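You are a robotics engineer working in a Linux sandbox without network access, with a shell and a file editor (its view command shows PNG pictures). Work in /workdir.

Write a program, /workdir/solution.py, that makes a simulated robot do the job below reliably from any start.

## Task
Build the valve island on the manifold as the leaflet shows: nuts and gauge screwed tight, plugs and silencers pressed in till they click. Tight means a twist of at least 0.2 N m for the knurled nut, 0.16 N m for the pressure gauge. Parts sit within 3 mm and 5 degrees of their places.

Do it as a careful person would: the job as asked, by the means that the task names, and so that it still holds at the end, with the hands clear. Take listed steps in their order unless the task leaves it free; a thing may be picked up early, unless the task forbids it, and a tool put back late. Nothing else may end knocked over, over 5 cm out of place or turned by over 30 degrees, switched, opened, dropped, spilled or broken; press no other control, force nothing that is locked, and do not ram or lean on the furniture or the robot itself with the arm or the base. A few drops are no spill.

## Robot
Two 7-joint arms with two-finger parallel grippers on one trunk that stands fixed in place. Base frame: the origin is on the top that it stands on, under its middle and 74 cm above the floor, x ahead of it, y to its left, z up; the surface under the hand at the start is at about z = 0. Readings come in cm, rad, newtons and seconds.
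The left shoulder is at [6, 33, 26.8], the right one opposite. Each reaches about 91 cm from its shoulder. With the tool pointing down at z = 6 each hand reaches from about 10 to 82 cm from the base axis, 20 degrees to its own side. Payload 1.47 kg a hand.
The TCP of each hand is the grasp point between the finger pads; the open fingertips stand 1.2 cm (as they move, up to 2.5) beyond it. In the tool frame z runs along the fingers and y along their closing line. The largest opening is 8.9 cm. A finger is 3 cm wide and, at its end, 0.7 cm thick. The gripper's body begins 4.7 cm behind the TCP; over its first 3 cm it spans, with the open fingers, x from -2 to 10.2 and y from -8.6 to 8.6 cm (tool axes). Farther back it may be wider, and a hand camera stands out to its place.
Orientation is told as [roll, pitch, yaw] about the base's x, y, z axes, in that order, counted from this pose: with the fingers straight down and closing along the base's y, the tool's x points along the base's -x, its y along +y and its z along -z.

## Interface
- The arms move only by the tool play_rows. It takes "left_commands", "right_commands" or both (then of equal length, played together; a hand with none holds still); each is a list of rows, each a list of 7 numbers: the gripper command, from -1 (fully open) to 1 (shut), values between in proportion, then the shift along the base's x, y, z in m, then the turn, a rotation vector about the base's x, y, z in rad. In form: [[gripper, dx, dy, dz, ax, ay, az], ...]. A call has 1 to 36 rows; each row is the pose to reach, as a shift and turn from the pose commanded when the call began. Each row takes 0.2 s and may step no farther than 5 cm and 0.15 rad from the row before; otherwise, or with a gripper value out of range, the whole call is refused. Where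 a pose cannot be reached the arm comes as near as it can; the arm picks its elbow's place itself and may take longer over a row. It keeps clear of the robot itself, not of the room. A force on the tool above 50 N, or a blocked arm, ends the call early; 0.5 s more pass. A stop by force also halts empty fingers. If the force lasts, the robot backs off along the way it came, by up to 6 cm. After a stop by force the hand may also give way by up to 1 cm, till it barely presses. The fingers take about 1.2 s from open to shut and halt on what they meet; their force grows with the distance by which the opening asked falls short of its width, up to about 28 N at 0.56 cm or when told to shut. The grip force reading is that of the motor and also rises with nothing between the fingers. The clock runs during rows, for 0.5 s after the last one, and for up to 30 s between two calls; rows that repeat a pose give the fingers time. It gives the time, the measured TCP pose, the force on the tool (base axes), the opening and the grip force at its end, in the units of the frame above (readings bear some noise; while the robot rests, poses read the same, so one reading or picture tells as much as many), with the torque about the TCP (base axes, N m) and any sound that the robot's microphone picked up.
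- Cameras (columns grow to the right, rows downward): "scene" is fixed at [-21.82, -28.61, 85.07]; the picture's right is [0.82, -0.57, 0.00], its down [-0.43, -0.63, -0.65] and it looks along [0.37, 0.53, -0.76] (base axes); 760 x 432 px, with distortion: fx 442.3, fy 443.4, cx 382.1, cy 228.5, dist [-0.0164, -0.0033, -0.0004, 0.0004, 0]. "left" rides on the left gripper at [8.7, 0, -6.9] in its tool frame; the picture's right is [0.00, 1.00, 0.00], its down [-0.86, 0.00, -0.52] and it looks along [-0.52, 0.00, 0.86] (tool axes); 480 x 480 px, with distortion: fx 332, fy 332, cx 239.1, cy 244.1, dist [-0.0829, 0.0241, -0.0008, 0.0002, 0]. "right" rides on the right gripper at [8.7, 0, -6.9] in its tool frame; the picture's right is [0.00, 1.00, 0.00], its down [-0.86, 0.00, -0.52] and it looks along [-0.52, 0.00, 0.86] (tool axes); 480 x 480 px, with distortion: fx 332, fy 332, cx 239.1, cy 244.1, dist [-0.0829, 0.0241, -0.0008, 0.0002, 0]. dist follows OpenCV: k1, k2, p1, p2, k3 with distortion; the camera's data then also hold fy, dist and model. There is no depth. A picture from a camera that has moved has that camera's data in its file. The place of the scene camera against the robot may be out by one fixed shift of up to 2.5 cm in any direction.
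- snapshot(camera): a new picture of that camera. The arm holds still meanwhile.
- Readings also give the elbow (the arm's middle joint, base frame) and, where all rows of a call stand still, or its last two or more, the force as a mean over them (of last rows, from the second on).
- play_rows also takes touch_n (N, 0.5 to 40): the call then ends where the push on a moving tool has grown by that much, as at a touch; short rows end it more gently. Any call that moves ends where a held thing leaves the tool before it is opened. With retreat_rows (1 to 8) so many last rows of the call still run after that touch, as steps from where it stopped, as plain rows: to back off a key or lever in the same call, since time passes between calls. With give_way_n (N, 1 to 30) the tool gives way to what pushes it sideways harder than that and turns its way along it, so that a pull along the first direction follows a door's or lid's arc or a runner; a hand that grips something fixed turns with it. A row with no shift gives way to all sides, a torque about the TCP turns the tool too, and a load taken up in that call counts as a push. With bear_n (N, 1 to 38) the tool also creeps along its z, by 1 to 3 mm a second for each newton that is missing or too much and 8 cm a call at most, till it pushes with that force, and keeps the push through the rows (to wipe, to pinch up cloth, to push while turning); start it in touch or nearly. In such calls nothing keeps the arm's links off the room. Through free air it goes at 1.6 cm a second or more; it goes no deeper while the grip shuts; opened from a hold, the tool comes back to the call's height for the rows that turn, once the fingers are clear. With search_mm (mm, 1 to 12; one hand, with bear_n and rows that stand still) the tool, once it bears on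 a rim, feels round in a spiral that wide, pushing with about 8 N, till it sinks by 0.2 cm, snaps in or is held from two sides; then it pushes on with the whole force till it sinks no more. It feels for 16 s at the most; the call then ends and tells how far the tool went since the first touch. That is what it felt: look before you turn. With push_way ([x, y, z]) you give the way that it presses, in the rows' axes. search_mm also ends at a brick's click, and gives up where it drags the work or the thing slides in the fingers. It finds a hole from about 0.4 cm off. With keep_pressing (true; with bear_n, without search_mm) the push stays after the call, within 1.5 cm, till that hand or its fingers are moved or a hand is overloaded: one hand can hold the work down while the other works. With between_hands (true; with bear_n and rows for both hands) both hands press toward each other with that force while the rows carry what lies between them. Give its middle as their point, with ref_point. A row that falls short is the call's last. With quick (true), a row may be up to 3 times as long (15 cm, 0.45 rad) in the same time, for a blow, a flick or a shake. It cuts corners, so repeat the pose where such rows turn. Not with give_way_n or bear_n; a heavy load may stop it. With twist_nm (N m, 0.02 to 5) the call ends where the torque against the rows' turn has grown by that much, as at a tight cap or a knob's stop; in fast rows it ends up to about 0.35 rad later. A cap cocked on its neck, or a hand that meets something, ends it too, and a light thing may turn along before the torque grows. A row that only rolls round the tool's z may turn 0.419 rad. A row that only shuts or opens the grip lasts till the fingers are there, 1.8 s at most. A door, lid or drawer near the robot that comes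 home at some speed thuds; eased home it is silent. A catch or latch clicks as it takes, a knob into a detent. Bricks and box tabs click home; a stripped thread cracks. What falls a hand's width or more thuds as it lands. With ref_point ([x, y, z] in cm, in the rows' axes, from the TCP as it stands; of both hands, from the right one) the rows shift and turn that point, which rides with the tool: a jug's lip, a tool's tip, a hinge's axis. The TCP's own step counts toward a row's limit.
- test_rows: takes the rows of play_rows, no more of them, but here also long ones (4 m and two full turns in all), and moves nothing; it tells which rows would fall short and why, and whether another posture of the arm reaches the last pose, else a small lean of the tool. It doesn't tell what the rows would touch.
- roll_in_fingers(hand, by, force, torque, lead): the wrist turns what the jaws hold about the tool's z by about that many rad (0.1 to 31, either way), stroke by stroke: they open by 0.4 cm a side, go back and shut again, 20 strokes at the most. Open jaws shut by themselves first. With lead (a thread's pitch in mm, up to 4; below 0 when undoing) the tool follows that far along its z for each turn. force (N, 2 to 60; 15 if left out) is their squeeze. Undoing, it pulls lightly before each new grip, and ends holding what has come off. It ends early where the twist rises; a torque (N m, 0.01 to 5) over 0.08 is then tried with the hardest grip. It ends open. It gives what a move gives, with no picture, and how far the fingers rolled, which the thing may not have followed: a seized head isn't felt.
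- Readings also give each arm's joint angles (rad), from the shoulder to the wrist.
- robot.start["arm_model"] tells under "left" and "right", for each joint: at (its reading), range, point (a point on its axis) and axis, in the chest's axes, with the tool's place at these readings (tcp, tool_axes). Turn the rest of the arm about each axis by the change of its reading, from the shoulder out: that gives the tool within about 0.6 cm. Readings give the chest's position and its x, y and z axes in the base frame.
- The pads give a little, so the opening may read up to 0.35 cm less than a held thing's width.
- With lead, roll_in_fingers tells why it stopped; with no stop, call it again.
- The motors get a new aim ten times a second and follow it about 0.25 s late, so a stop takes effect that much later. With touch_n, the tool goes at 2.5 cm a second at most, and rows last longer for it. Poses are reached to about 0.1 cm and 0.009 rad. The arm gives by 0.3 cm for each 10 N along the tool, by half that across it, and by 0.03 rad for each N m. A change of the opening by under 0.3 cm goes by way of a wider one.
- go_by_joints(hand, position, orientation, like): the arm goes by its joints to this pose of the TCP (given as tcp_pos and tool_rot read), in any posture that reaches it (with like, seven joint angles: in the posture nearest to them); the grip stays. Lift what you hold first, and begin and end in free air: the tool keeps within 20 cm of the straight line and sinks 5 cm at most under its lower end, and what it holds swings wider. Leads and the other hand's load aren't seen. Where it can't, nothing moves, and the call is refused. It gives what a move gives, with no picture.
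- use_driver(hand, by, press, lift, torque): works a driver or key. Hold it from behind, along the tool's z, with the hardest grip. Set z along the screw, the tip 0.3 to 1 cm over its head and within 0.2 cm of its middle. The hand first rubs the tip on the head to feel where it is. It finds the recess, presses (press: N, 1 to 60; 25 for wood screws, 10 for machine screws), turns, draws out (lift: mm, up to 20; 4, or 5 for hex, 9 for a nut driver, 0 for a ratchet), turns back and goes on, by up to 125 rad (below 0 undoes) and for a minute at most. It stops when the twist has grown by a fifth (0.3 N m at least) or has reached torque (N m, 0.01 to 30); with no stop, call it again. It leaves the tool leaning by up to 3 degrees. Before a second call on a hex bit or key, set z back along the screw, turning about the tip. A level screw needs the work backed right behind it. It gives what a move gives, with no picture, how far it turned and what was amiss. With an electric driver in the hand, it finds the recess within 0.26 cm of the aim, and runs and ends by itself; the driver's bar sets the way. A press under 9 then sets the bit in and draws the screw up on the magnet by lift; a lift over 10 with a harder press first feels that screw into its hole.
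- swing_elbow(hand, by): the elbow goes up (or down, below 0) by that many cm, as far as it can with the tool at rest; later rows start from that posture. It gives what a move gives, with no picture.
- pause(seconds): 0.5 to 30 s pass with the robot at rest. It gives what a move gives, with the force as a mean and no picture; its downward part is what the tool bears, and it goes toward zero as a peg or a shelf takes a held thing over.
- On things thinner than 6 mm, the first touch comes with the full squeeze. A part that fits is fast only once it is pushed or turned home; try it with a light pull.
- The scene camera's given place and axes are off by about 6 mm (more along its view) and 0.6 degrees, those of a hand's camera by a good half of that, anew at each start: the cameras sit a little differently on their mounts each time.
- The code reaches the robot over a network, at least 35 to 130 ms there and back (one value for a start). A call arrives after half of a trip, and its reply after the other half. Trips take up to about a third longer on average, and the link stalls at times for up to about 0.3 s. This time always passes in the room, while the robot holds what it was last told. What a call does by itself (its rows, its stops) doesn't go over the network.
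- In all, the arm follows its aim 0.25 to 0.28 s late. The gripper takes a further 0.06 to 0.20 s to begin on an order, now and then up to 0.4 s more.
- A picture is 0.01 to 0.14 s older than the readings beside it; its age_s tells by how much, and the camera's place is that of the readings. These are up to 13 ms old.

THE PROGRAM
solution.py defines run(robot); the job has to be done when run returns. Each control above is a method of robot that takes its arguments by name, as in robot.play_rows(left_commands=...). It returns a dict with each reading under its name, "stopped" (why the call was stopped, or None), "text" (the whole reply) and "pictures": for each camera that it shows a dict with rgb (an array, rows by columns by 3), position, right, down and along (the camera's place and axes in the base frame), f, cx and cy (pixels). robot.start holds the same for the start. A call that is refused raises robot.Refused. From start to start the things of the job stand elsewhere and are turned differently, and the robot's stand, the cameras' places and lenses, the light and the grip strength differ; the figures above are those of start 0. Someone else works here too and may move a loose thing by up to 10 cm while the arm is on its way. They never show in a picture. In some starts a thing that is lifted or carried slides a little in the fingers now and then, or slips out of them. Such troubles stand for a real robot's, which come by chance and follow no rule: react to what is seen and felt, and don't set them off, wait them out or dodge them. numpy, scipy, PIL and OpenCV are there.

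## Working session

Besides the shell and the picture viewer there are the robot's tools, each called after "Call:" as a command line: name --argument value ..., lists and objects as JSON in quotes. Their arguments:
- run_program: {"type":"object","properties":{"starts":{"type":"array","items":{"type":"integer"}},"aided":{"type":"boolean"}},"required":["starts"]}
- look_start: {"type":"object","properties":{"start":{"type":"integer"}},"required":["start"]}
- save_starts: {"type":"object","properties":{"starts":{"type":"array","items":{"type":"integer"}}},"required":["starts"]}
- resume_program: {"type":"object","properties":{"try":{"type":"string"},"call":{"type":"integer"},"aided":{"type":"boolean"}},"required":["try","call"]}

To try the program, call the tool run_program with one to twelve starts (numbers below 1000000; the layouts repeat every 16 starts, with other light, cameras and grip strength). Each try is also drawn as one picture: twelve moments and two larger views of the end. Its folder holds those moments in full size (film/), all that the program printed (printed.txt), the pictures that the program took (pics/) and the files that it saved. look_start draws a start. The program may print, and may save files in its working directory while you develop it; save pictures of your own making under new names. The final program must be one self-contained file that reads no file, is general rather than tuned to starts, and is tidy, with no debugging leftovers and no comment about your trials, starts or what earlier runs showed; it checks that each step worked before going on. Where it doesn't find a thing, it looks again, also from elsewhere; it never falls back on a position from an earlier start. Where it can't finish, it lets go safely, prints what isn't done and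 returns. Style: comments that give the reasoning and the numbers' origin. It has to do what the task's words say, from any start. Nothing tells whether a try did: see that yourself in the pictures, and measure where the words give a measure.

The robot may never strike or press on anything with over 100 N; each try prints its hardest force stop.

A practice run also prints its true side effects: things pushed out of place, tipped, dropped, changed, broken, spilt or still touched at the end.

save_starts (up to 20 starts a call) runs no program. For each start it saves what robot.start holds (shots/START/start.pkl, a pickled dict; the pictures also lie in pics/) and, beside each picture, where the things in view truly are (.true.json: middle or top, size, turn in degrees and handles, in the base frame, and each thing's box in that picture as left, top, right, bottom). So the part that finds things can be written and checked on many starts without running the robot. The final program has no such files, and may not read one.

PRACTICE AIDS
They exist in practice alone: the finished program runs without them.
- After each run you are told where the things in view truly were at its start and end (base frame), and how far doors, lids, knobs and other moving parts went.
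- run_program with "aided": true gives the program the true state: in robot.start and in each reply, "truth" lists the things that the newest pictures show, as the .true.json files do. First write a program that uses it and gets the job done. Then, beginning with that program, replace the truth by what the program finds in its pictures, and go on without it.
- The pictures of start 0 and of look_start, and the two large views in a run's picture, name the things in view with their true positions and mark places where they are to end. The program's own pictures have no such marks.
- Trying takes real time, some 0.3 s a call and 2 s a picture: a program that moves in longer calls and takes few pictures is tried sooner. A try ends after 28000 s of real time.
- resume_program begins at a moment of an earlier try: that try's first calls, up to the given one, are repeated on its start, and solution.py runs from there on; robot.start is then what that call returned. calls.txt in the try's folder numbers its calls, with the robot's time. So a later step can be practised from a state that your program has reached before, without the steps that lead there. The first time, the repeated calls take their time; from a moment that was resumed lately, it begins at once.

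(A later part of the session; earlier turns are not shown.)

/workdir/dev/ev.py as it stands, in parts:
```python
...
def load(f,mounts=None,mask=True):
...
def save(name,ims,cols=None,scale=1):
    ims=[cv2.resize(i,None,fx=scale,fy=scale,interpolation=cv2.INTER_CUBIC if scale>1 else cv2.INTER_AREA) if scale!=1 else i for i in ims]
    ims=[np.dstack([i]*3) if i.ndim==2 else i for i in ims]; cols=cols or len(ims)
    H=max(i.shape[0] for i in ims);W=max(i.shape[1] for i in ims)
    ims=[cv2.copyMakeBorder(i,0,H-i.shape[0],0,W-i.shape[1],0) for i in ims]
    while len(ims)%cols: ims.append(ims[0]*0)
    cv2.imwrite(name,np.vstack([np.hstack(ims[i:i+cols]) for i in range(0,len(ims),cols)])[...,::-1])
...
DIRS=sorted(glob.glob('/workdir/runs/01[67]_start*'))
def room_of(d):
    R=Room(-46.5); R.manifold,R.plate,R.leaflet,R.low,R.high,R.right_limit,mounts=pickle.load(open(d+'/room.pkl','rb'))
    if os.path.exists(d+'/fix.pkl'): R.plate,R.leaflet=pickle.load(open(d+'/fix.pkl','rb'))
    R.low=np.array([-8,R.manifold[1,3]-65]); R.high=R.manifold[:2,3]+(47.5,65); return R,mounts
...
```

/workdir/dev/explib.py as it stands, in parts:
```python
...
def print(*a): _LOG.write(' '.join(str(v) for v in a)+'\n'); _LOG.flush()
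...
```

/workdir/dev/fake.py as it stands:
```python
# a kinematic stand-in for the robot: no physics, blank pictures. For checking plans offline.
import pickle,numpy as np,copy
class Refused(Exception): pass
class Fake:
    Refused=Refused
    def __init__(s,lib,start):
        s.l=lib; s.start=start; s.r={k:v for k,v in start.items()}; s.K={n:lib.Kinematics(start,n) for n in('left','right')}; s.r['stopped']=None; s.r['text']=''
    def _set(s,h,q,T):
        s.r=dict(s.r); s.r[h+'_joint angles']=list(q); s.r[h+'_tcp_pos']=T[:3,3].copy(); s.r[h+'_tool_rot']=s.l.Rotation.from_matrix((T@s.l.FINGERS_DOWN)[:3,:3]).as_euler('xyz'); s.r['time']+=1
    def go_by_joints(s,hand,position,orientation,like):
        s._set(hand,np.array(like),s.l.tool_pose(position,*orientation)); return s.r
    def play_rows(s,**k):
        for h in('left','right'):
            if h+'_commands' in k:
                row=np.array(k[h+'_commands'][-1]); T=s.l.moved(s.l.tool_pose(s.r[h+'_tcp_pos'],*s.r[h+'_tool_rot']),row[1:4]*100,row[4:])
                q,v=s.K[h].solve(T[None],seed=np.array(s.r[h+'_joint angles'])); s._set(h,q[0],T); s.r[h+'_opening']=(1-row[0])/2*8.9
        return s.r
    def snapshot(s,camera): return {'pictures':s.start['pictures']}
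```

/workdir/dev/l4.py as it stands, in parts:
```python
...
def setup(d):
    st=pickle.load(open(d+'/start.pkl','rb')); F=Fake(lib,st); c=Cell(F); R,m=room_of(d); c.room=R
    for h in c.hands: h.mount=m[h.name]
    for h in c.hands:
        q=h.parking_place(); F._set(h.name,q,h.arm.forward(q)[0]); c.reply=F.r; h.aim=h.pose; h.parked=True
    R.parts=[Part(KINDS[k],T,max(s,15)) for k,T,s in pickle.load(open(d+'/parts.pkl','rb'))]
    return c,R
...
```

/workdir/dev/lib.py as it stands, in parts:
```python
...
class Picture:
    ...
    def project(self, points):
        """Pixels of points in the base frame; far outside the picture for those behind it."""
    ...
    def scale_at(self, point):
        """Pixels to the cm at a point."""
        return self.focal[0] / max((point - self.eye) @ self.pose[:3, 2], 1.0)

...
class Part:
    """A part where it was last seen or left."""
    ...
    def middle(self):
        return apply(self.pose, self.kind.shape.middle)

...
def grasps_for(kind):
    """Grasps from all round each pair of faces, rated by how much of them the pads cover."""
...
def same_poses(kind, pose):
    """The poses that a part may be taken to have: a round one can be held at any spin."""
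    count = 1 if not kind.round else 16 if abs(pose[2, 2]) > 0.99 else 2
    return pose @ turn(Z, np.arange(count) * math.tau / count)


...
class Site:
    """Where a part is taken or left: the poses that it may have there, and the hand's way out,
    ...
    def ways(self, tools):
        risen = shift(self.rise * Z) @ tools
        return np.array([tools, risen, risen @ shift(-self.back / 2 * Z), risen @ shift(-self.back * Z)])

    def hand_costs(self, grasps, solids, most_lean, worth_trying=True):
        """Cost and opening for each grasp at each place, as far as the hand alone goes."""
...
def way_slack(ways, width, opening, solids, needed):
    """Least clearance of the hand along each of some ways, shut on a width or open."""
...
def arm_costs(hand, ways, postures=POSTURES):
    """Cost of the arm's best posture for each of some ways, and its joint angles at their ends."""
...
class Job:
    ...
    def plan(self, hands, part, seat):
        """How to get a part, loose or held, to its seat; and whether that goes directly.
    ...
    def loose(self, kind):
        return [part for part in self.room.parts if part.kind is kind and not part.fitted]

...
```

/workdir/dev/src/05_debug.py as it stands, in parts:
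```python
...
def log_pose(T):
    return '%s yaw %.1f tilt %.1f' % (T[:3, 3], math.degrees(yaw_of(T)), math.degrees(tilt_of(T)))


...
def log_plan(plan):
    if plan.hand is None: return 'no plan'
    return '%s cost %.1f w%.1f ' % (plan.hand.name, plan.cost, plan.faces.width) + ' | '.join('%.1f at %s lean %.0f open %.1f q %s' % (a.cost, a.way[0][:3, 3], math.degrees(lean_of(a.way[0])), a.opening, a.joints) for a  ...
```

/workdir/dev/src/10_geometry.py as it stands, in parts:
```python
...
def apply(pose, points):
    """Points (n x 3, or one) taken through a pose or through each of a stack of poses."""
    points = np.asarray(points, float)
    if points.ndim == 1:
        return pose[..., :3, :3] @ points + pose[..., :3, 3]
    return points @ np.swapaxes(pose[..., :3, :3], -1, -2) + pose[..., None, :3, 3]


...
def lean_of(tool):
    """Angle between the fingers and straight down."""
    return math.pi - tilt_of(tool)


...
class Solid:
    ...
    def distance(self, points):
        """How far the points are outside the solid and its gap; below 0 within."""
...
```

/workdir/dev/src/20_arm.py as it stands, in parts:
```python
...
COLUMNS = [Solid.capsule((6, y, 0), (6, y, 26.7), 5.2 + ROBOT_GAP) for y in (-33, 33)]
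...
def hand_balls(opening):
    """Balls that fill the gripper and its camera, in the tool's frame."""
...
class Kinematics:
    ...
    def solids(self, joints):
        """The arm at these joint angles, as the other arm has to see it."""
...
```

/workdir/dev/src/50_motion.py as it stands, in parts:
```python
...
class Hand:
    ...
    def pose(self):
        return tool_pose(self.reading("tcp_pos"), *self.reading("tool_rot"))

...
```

```bash
cd /workdir/dev; export OMP_NUM_THREADS=1 OPENBLAS_NUM_THREADS=1; cat > l7.py <<'E'
from l4 import *
s,pos=31,(18.8,-34.5)
d=[x for x in DIRS if x.endswith(str(s))][0]; c,R=setup(d); J=Job(c)
p=min(R.parts,key=lambda p:np.linalg.norm(p.middle[:2]-pos)); print(log_pose(p.pose)); print([(q.kind.name,q.middle) for q in R.parts if np.linalg.norm(q.middle-p.middle)<15]); print(log_pose(R.plate))
for seat in J.seats:
    if seat.kind is p.kind: break
    for q in J.loose(seat.kind)[:1]: R.parts.remove(q)
    q=Part(seat.kind,seat.pose); q.fitted=True; R.parts.append(q)
g=grasps_for(p.kind); S=Site(same_poses(p.kind,p.pose),1.2,7,(1.2,.6)); so=R.solids([p])
hc,op=S.hand_costs(g,so,1.6); ok=np.flatnonzero(np.isfinite(hc[:,0])); print(len(ok))
for gr in np.unique(g.groups[ok]):
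    m=ok[g.groups[ok]==gr]; i=m[np.argmin(hc[m,0]+g.costs[m])]; T=p.pose@g.tools[i]
    print(gr,len(m),g.widths[i],T[:3,3],'z',T[:3,2],'x',T[:3,0],'%.1f %.1f'%(hc[i,0],g.costs[i]),[arm_costs(h,S.ways(T[None]))[0] for h in c.hands])
E
python l7.py; ls ../runs/016_start31 | grep plug; python - <<'E'
import sys; sys.path.insert(0,'/workdir/dev')
from ev import *
d='/workdir/runs/016_start31'; R,m=room_of(d); best=[]
for f in sorted(glob.glob(d+'/p[0-9]*.pkl')):
    P=load(f,m); px=P.project(np.array([18.8,-34.5,1.5]))
    if (np.abs(px-240)<200).all(): best.append((P.scale_at(np.array([18.8,-34.5,1.5])),P))
best.sort(key=lambda b:-b[0]); save('/tmp/a.png',[b[1].rgb for b in best[:2]])
E
```

```text
[ 19.01 -33.97   0.  ] yaw 65.2 tilt 0.0
[('plug', array([ 18.79, -34.45,   1.59]))]
[ 29.53 -54.51   0.  ] yaw -0.0 tilt 0.0
0
p019_plug.pkl
p027_plug.pkl
p028_plug.pkl
p029_plug.pkl
```

View /tmp/a.png

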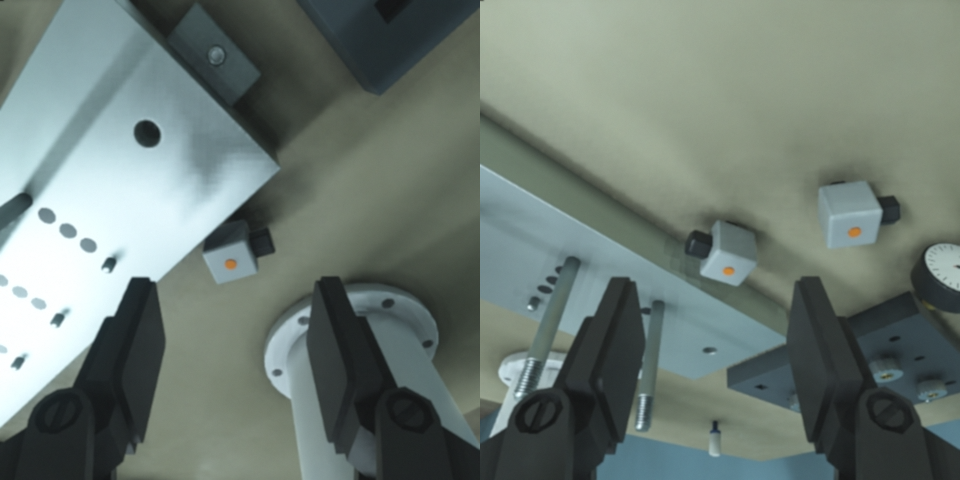

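```bash
cd /workdir/dev; export OMP_NUM_THREADS=1 OPENBLAS_NUM_THREADS=1; cat >> l7.py <<'E'
T=p.pose@g.tools; lean=lean_of(T); lev=np.abs(T[:,2,1])<0.1
for gr in np.unique(g.groups[(lean<1.1)&lev]):
    m=np.flatnonzero(g.groups==gr); w=g.widths[m[0]]; ways=S.ways(T[m]); sl=way_slack(ways,w,w+0.6,so,-9); i=sl.argmax()
    b=hand_balls(w+.6); worst=min((float((s.distance(apply(t,b[:,:3]))-b[:,3]).min()),k,j) for k,s in enumerate(so+COLUMNS) for j,t in enumerate(ways[:,i]))
    s=(so+COLUMNS)[worst[1]]; bi=(s.distance(apply(ways[worst[2],i],b[:,:3]))-b[:,3]).argmin()
    print(gr,w,'z',T[m[i],:3,2],'x',T[m[i],:3,0],'slack %.2f'%sl[i],s.pose[:3,3],'way',worst[2],b[bi])
E
python l7.py | tail -40
```

```text
[ 19.01 -33.97   0.  ] yaw 65.2 tilt 0.0
[('plug', array([ 18.79, -34.45,   1.59]))]
[ 29.53 -54.51   0.  ] yaw -0.0 tilt 0.0
0
0 2.2 z [ 0.  0. -1.] x [-0.42 -0.91  0.  ] slack -0.35 [ 26.  -21.2   1.4] way 0 [ 0.   -2.1   0.99  0.85]
1 2.2 z [ 0.  0. -1.] x [0.42 0.91 0.  ] slack -0.35 [ 26.  -21.2   1.4] way 0 [0.   2.1  0.99 0.85]
2 2.2 z [-0.11 -0.23 -0.97] x [-0.41 -0.88  0.26] slack -0.38 [ 26.  -21.2   1.4] way 0 [-1.15 -1.75  1.69  0.42]
3 2.2 z [-0.11 -0.23 -0.97] x [ 0.41  0.88 -0.26] slack -0.64 [ 26.19 -23.8    7.17] way 0 [ 8.9  0.  -8.2  2.2]
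4 2.2 z [-0.21 -0.45 -0.87] x [-0.36 -0.79  0.5 ] slack -0.32 [ 26.  -21.2   1.4] way 0 [-1.15 -1.75  1.29  0.42]
5 2.2 z [-0.21 -0.45 -0.87] x [ 0.36  0.79 -0.5 ] slack -1.34 [ 26.  -21.2   1.4] way 0 [1.15 1.75 1.29 0.42]
6 2.2 z [-0.3  -0.64 -0.71] x [-0.3  -0.64  0.71] slack -1.99 [ 26.19 -23.8    7.17] way 0 [-4.   1.  -9.9  2. ]
7 2.2 z [-0.3  -0.64 -0.71] x [ 0.3   0.64 -0.71] slack -2.05 [ 26.2  -18.2    7.17] way 2 [ 8.9  0.  -8.2  2.2]
8 2.2 z [-0.36 -0.79 -0.5 ] x [-0.21 -0.45  0.87] slack -3.08 [ 26.19 -23.8    7.17] way 0 [  0.   -1.5 -10.5   3.8]
9 2.2 z [-0.36 -0.79 -0.5 ] x [ 0.21  0.45 -0.87] slack -3.26 [ 26.19 -29.4    7.17] way 0 [ 0.   2.6 -7.4  2.7]
40 2.2 z [ 0.36  0.79 -0.5 ] x [-0.21 -0.45 -0.87] slack -1.53 [50.5  0.  -4.5] way 0 [ 8.9  0.  -8.2  2.2]
41 2.2 z [ 0.36  0.79 -0.5 ] x [0.21 0.45 0.87] slack -0.67 [  6.   -33.    13.35] way 0 [ 0.   -5.8  -4.61  1.  ]
42 2.2 z [ 0.3   0.64 -0.71] x [-0.3  -0.64 -0.71] slack -0.85 [  6.   -33.    13.35] way 0 [ 0.    5.8  -4.61  1.  ]
43 2.2 z [ 0.3   0.64 -0.71] x [0.3  0.64 0.71] slack -0.85 [  6.   -33.    13.35] way 0 [ 0.   -5.8  -4.61  1.  ]
44 2.2 z [ 0.21  0.45 -0.87] x [-0.36 -0.79 -0.5 ] slack -0.93 [  6.   -33.    13.35] way 3 [ 0.    5.8  -4.61  1.  ]
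45 2.2 z [ 0.21  0.45 -0.87] x [0.36 0.79 0.5 ] slack -0.93 [  6.   -33.    13.35] way 3 [ 0.   -5.8  -4.61  1.  ]
46 2.2 z [ 0.11  0.23 -0.97] x [-0.41 -0.88 -0.26] slack -0.77 [  6.   -33.    13.35] way 2 [  0.    5.  -16.5   1.6]
47 2.2 z [ 0.11  0.23 -0.97] x [0.41 0.88 0.26] slack -0.73 [ 26.  -21.2   1.4] way 0 [-0.16  1.75  2.14  0.38]
48 3.47 z [ 0.  0. -1.] x [ 0.91 -0.42  0.  ] slack -0.19 [  6.   -33.    13.35] way 0 [-4.   1.  -9.9  2. ]
49 3.47 z [ 0.  0. -1.] x [-0.91  0.42  0.  ] slack -2.31 [  6.   -33.    13.35] way 0 [ 8.9  0.  -8.2  2.2]
50 3.47 z [ 0.23 -0.11 -0.97] x [ 0.88 -0.41  0.26] slack -2.67 [  6.   -33.    13.35] way 3 [-4.   1.  -9.9  2. ]
51 3.47 z [ 0.23 -0.11 -0.97] x [-0.88  0.41 -0.26] slack -4.52 [  6.   -33.    13.35] way 3 [ 8.9  0.  -8.2  2.2]
52 3.47 z [ 0.45 -0.21 -0.87] x [ 0.79 -0.36  0.5 ] slack -6.96 [  6.   -33.    13.35] way 3 [  0.    1.5 -14.    3.8]
53 3.47 z [ 0.45 -0.21 -0.87] x [-0.79  0.36 -0.5 ] slack -6.96 [  6.   -33.    13.35] way 3 [  0.   -1.5 -14.    3.8]
54 3.47 z [ 0.64 -0.3  -0.71] x [ 0.64 -0.3   0.71] slack -7.39 [  6.   -33.    13.35] way 3 [ 0.   2.6 -7.4  2.7]
55 3.47 z [ 0.64 -0.3  -0.71] x [-0.64  0.3  -0.71] slack -7.39 [  6.   -33.    13.35] way 3 [ 0.  -2.6 -7.4  2.7]
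56 3.47 z [ 0.79 -0.36 -0.5 ] x [ 0.45 -0.21  0.87] slack -7.29 [  6.   -33.    13.35] way 0 [  0.    1.5 -14.    3.8]
57 3.47 z [ 0.79 -0.36 -0.5 ] x [-0.45  0.21 -0.87] slack -7.29 [  6.   -33.    13.35] way 0 [  0.   -1.5 -14.    3.8]
88 3.47 z [-0.79  0.36 -0.5 ] x [ 0.45 -0.21 -0.87] slack -1.91 [50.5  0.  -4.5] way 0 [ 8.9  0.  -8.2  2.2]
89 3.47 z [-0.79  0.36 -0.5 ] x [-0.45  0.21  0.87] slack -0.86 [ 26.19 -29.4    7.17] way 0 [ 0.    6.44 -4.72  1.  ]
90 3.47 z [-0.64  0.3  -0.71] x [ 0.64 -0.3  -0.71] slack -1.21 [ 26.19 -29.4    7.17] way 0 [ 0.   -6.44 -4.72  1.  ]
91 3.47 z [-0.64  0.3  -0.71] x [-0.64  0.3   0.71] slack -1.21 [ 26.19 -29.4    7.17] way 0 [ 0.    6.44 -4.72  1.  ]
92 3.47 z [-0.45  0.21 -0.87] x [ 0.79 -0.36 -0.5 ] slack -1.20 [ 26.19 -29.4    7.17] way 0 [ 0.   -5.88 -4.28  0.85]
93 3.47 z [-0.45  0.21 -0.87] x [-0.79  0.36  0.5 ] slack -1.20 [ 26.19 -29.4    7.17] way 0 [ 0.    5.88 -4.28  0.85]
94 3.47 z [-0.23  0.11 -0.97] x [ 0.88 -0.41 -0.26] slack -0.44 [ 26.19 -29.4    7.17] way 0 [ 0.   -6.44 -4.72  1.  ]
95 3.47 z [-0.23  0.11 -0.97] x [-0.88  0.41  0.26] slack -1.09 [ 26.19 -29.4    7.17] way 0 [ 0.    5.32 -3.84  0.85]
```

```bash
cd /workdir/dev; export OMP_NUM_THREADS=1 OPENBLAS_NUM_THREADS=1; cat > l8.py <<'E'
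from l4 import *
for s,pos in ((31,(18.8,-34.5)),(33,(18.6,-15.3))):
    d=[x for x in DIRS if x.endswith(str(s))][0]; c,R=setup(d); J=Job(c)
    p=min(R.parts,key=lambda p:np.linalg.norm(p.middle[:2]-pos))
    t=time.time(); P,direct=J.plan(c.hands,p,J.seats[0]); print(s,p.kind.name,p.middle,direct,log_plan(P),'%.1fs'%(time.time()-t))
    g=grasps_for(p.kind); S=Site(same_poses(p.kind,p.pose),1.2,7,(1.2,.6)); so=R.solids([p])
    T=p.pose@g.tools; lean=lean_of(T); lev=np.abs(T[:,2,1])<0.1
    for gr in np.unique(g.groups[(lean<1.1)&lev]):
        m=np.flatnonzero(g.groups==gr); w=g.widths[m[0]]; ways=S.ways(T[m]); sl=way_slack(ways,w,w+0.6,so,-9); i=sl.argmax()
        if sl[i]<-0.5: continue
        b=hand_balls(w+.6); worst=min((float((s.distance(apply(t,b[:,:3]))-b[:,3]).min()),k,j) for k,s in enumerate(so+COLUMNS) for j,t in enumerate(ways[:,i]))
        s=(so+COLUMNS)[worst[1]]; bi=(s.distance(apply(ways[worst[2],i],b[:,:3]))-b[:,3]).argmin()
        print(gr,w,'z',T[m[i],:3,2],'x',T[m[i],:3,0],'slack %.2f'%sl[i],s.pose[:3,3],'way',worst[2],b[bi],[arm_costs(h,ways[:,i:i+1])[0] for h in c.hands])
E
python l8.py
```

```text
31 plug [ 18.79 -34.45   1.59] False right cost 16.7 w3.5 2.1 at [ 18.54 -34.34   4.38] lean 30 open 4.7 q [-0.28 -0.46  0.    2.81  0.08  1.31  0.11] | 1.5 at [ 39.8  -13.8    4.38] lean 30 open 4.3 q [0.21 0.14 0.   2.23 0.48 1.13 0.71] 2.1s
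0 2.2 z [ 0.  0. -1.] x [-0.42 -0.91  0.  ] slack -0.35 [ 26.  -21.2   1.4] way 0 [ 0.   -2.1   0.99  0.85] [array([inf]), array([inf])]
1 2.2 z [ 0.  0. -1.] x [0.42 0.91 0.  ] slack -0.35 [ 26.  -21.2   1.4] way 0 [0.   2.1  0.99 0.85] [array([inf]), array([inf])]
2 2.2 z [-0.11 -0.23 -0.97] x [-0.41 -0.88  0.26] slack -0.38 [ 26.  -21.2   1.4] way 0 [-1.15 -1.75  1.69  0.42] [array([inf]), array([4.45])]
3 2.2 z [-0.11 -0.23 -0.97] x [ 0.41  0.88 -0.26] slack -0.38 [ 26.  -21.2   1.4] way 0 [1.15 1.75 1.69 0.42] [array([inf]), array([6.07])]
4 2.2 z [-0.21 -0.45 -0.87] x [-0.36 -0.79  0.5 ] slack -0.32 [ 26.  -21.2   1.4] way 0 [-1.15 -1.75  1.29  0.42] [array([2.82]), array([3.88])]
5 2.2 z [-0.21 -0.45 -0.87] x [ 0.36  0.79 -0.5 ] slack -0.32 [ 26.  -21.2   1.4] way 0 [1.15 1.75 1.29 0.42] [array([3.96]), array([5.7])]
6 2.2 z [-0.3  -0.64 -0.71] x [-0.3  -0.64  0.71] slack -0.35 [ 26.  -21.2   1.4] way 0 [-1.15 -1.75  1.29  0.42] [array([1.71]), array([2.8])]
48 3.47 z [ 0.  0. -1.] x [ 0.91 -0.42  0.  ] slack -0.19 [  6.   -33.    13.35] way 0 [-4.   1.  -9.9  2. ] [array([inf]), array([5.04])]
89 3.47 z [-0.79  0.36 -0.5 ] x [-0.45  0.21  0.87] slack -0.32 [ 26.  -21.2   1.4] way 0 [-1.15  2.39  0.38  0.42] [array([inf]), array([3.5])]
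91 3.47 z [-0.64  0.3  -0.71] x [-0.64  0.3   0.71] slack 0.05 [ 26.  -21.2   1.4] way 0 [-1.15  2.39  0.38  0.42] [array([inf]), array([3.26])]
92 3.47 z [-0.45  0.21 -0.87] x [ 0.79 -0.36 -0.5 ] slack 0.30 [ 26.  -21.2   1.4] way 0 [ 1.15 -2.39  0.78  0.42] [array([inf]), array([0.58])]
93 3.47 z [-0.45  0.21 -0.87] x [-0.79  0.36  0.5 ] slack 0.30 [ 26.  -21.2   1.4] way 0 [-1.15  2.39  0.78  0.42] [array([inf]), array([4.42])]
94 3.47 z [-0.23  0.11 -0.97] x [ 0.88 -0.41 -0.26] slack 0.52 [ 26.  -21.2   1.4] way 0 [ 1.15 -2.39  1.18  0.42] [array([inf]), array([inf])]
33 plug [ 18.65 -15.28   1.1 ] False left cost 22.8 w3.2 1.9 at [ 17.7  -15.73   3.05] lean 0 open 4.4 q [ 1.34  0.25  0.    2.08 -0.    0.81 -1.37] | 0.4 at [45.04 32.    3.05] lean 0 open 4.0 q [ 0.03 -0.08  0.    2.49 -0.    0.73  0.03] 3.9s
55 3.47 z [ 0.3  -0.64 -0.71] x [ 0.3  -0.64  0.71] slack -0.41 [ 26.02 -21.2    1.4 ] way 0 [ 0.   -2.74  0.88  0.85] [array([1.92]), array([3.35])]
56 3.47 z [ 0.21 -0.45 -0.87] x [-0.37  0.78 -0.5 ] slack -0.43 [ 26.02 -21.2    1.4 ] way 0 [0.   2.74 0.88 0.85] [array([5.11]), array([0.66])]
57 3.47 z [ 0.21 -0.45 -0.87] x [ 0.37 -0.78  0.5 ] slack -0.43 [ 26.02 -21.2    1.4 ] way 0 [ 0.   -2.74  0.88  0.85] [array([4.74]), array([2.37])]
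116 3.17 z [ 0.45  0.21 -0.87] x [-0.78 -0.37 -0.5 ] slack 0.48 [ 26.02 -21.2    1.4 ] way 0 [-1.15 -2.23  2.07  0.38] [array([inf]), array([inf])]
117 3.17 z [ 0.45  0.21 -0.87] x [0.78 0.37 0.5 ] slack 0.05 [  6.   -33.    13.35] way 3 [  0.    5.  -16.5   1.6] [array([inf]), array([inf])]
118 3.17 z [ 0.23  0.11 -0.97] x [-0.87 -0.41 -0.26] slack 0.64 [50.5  0.  -4.5] way 0 [ 1.15 -2.23  2.07  0.38] [array([inf]), array([4.52])]
119 3.17 z [ 0.23  0.11 -0.97] x [0.87 0.41 0.26] slack 0.64 [50.5  0.  -4.5] way 0 [-1.15  2.23  2.07  0.38] [array([inf]), array([3.81])]
120 3.17 z [-0.  0. -1.] x [-0.91 -0.42 -0.  ] slack 1.05 [ 26.02 -21.2    1.4 ] way 0 [-1.15 -2.23  1.62  0.42] [array([inf]), array([inf])]
121 3.17 z [-0.  0. -1.] x [0.91 0.42 0.  ] slack 1.05 [ 26.02 -21.2    1.4 ] way 0 [1.15 2.23 1.62 0.42] [array([inf]), array([inf])]
122 3.17 z [-0.23 -0.11 -0.97] x [-0.87 -0.41  0.26] slack 0.85 [ 26.02 -21.2    1.4 ] way 0 [-1.15 -2.23  0.42  0.42] [array([0.82]), array([2.3])]
124 3.17 z [-0.45 -0.21 -0.87] x [-0.78 -0.37  0.5 ] slack -0.17 [ 28.41 -12.6    4.9 ] way 0 [-4.  -1.  -9.9  2. ] [array([1.7]), array([2.78])]
125 3.17 z [-0.45 -0.21 -0.87] x [ 0.78  0.37 -0.5 ] slack -0.25 [ 28.41 -12.6    4.9 ] way 0 [  6.    0.  -10.3   1.5] [array([1.19]), array([1.08])]
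```

```bash
cd /workdir/dev; wc -l src/*
```

```text
    20 src/00_head.py
    29 src/05_debug.py
   155 src/10_geometry.py
   179 src/20_arm.py
   115 src/30_picture.py
    52 src/32_colours.py
   151 src/33_shapes.py
    62 src/35_kinds.py
    91 src/36_manifold.py
    62 src/38_edges.py
   157 src/39_match.py
   125 src/40_room.py
   294 src/50_motion.py
   120 src/60_survey.py
   217 src/70_grasps.py
   342 src/80_handling.py
   216 src/85_job.py
    14 src/90_run.py
  2401 total
```

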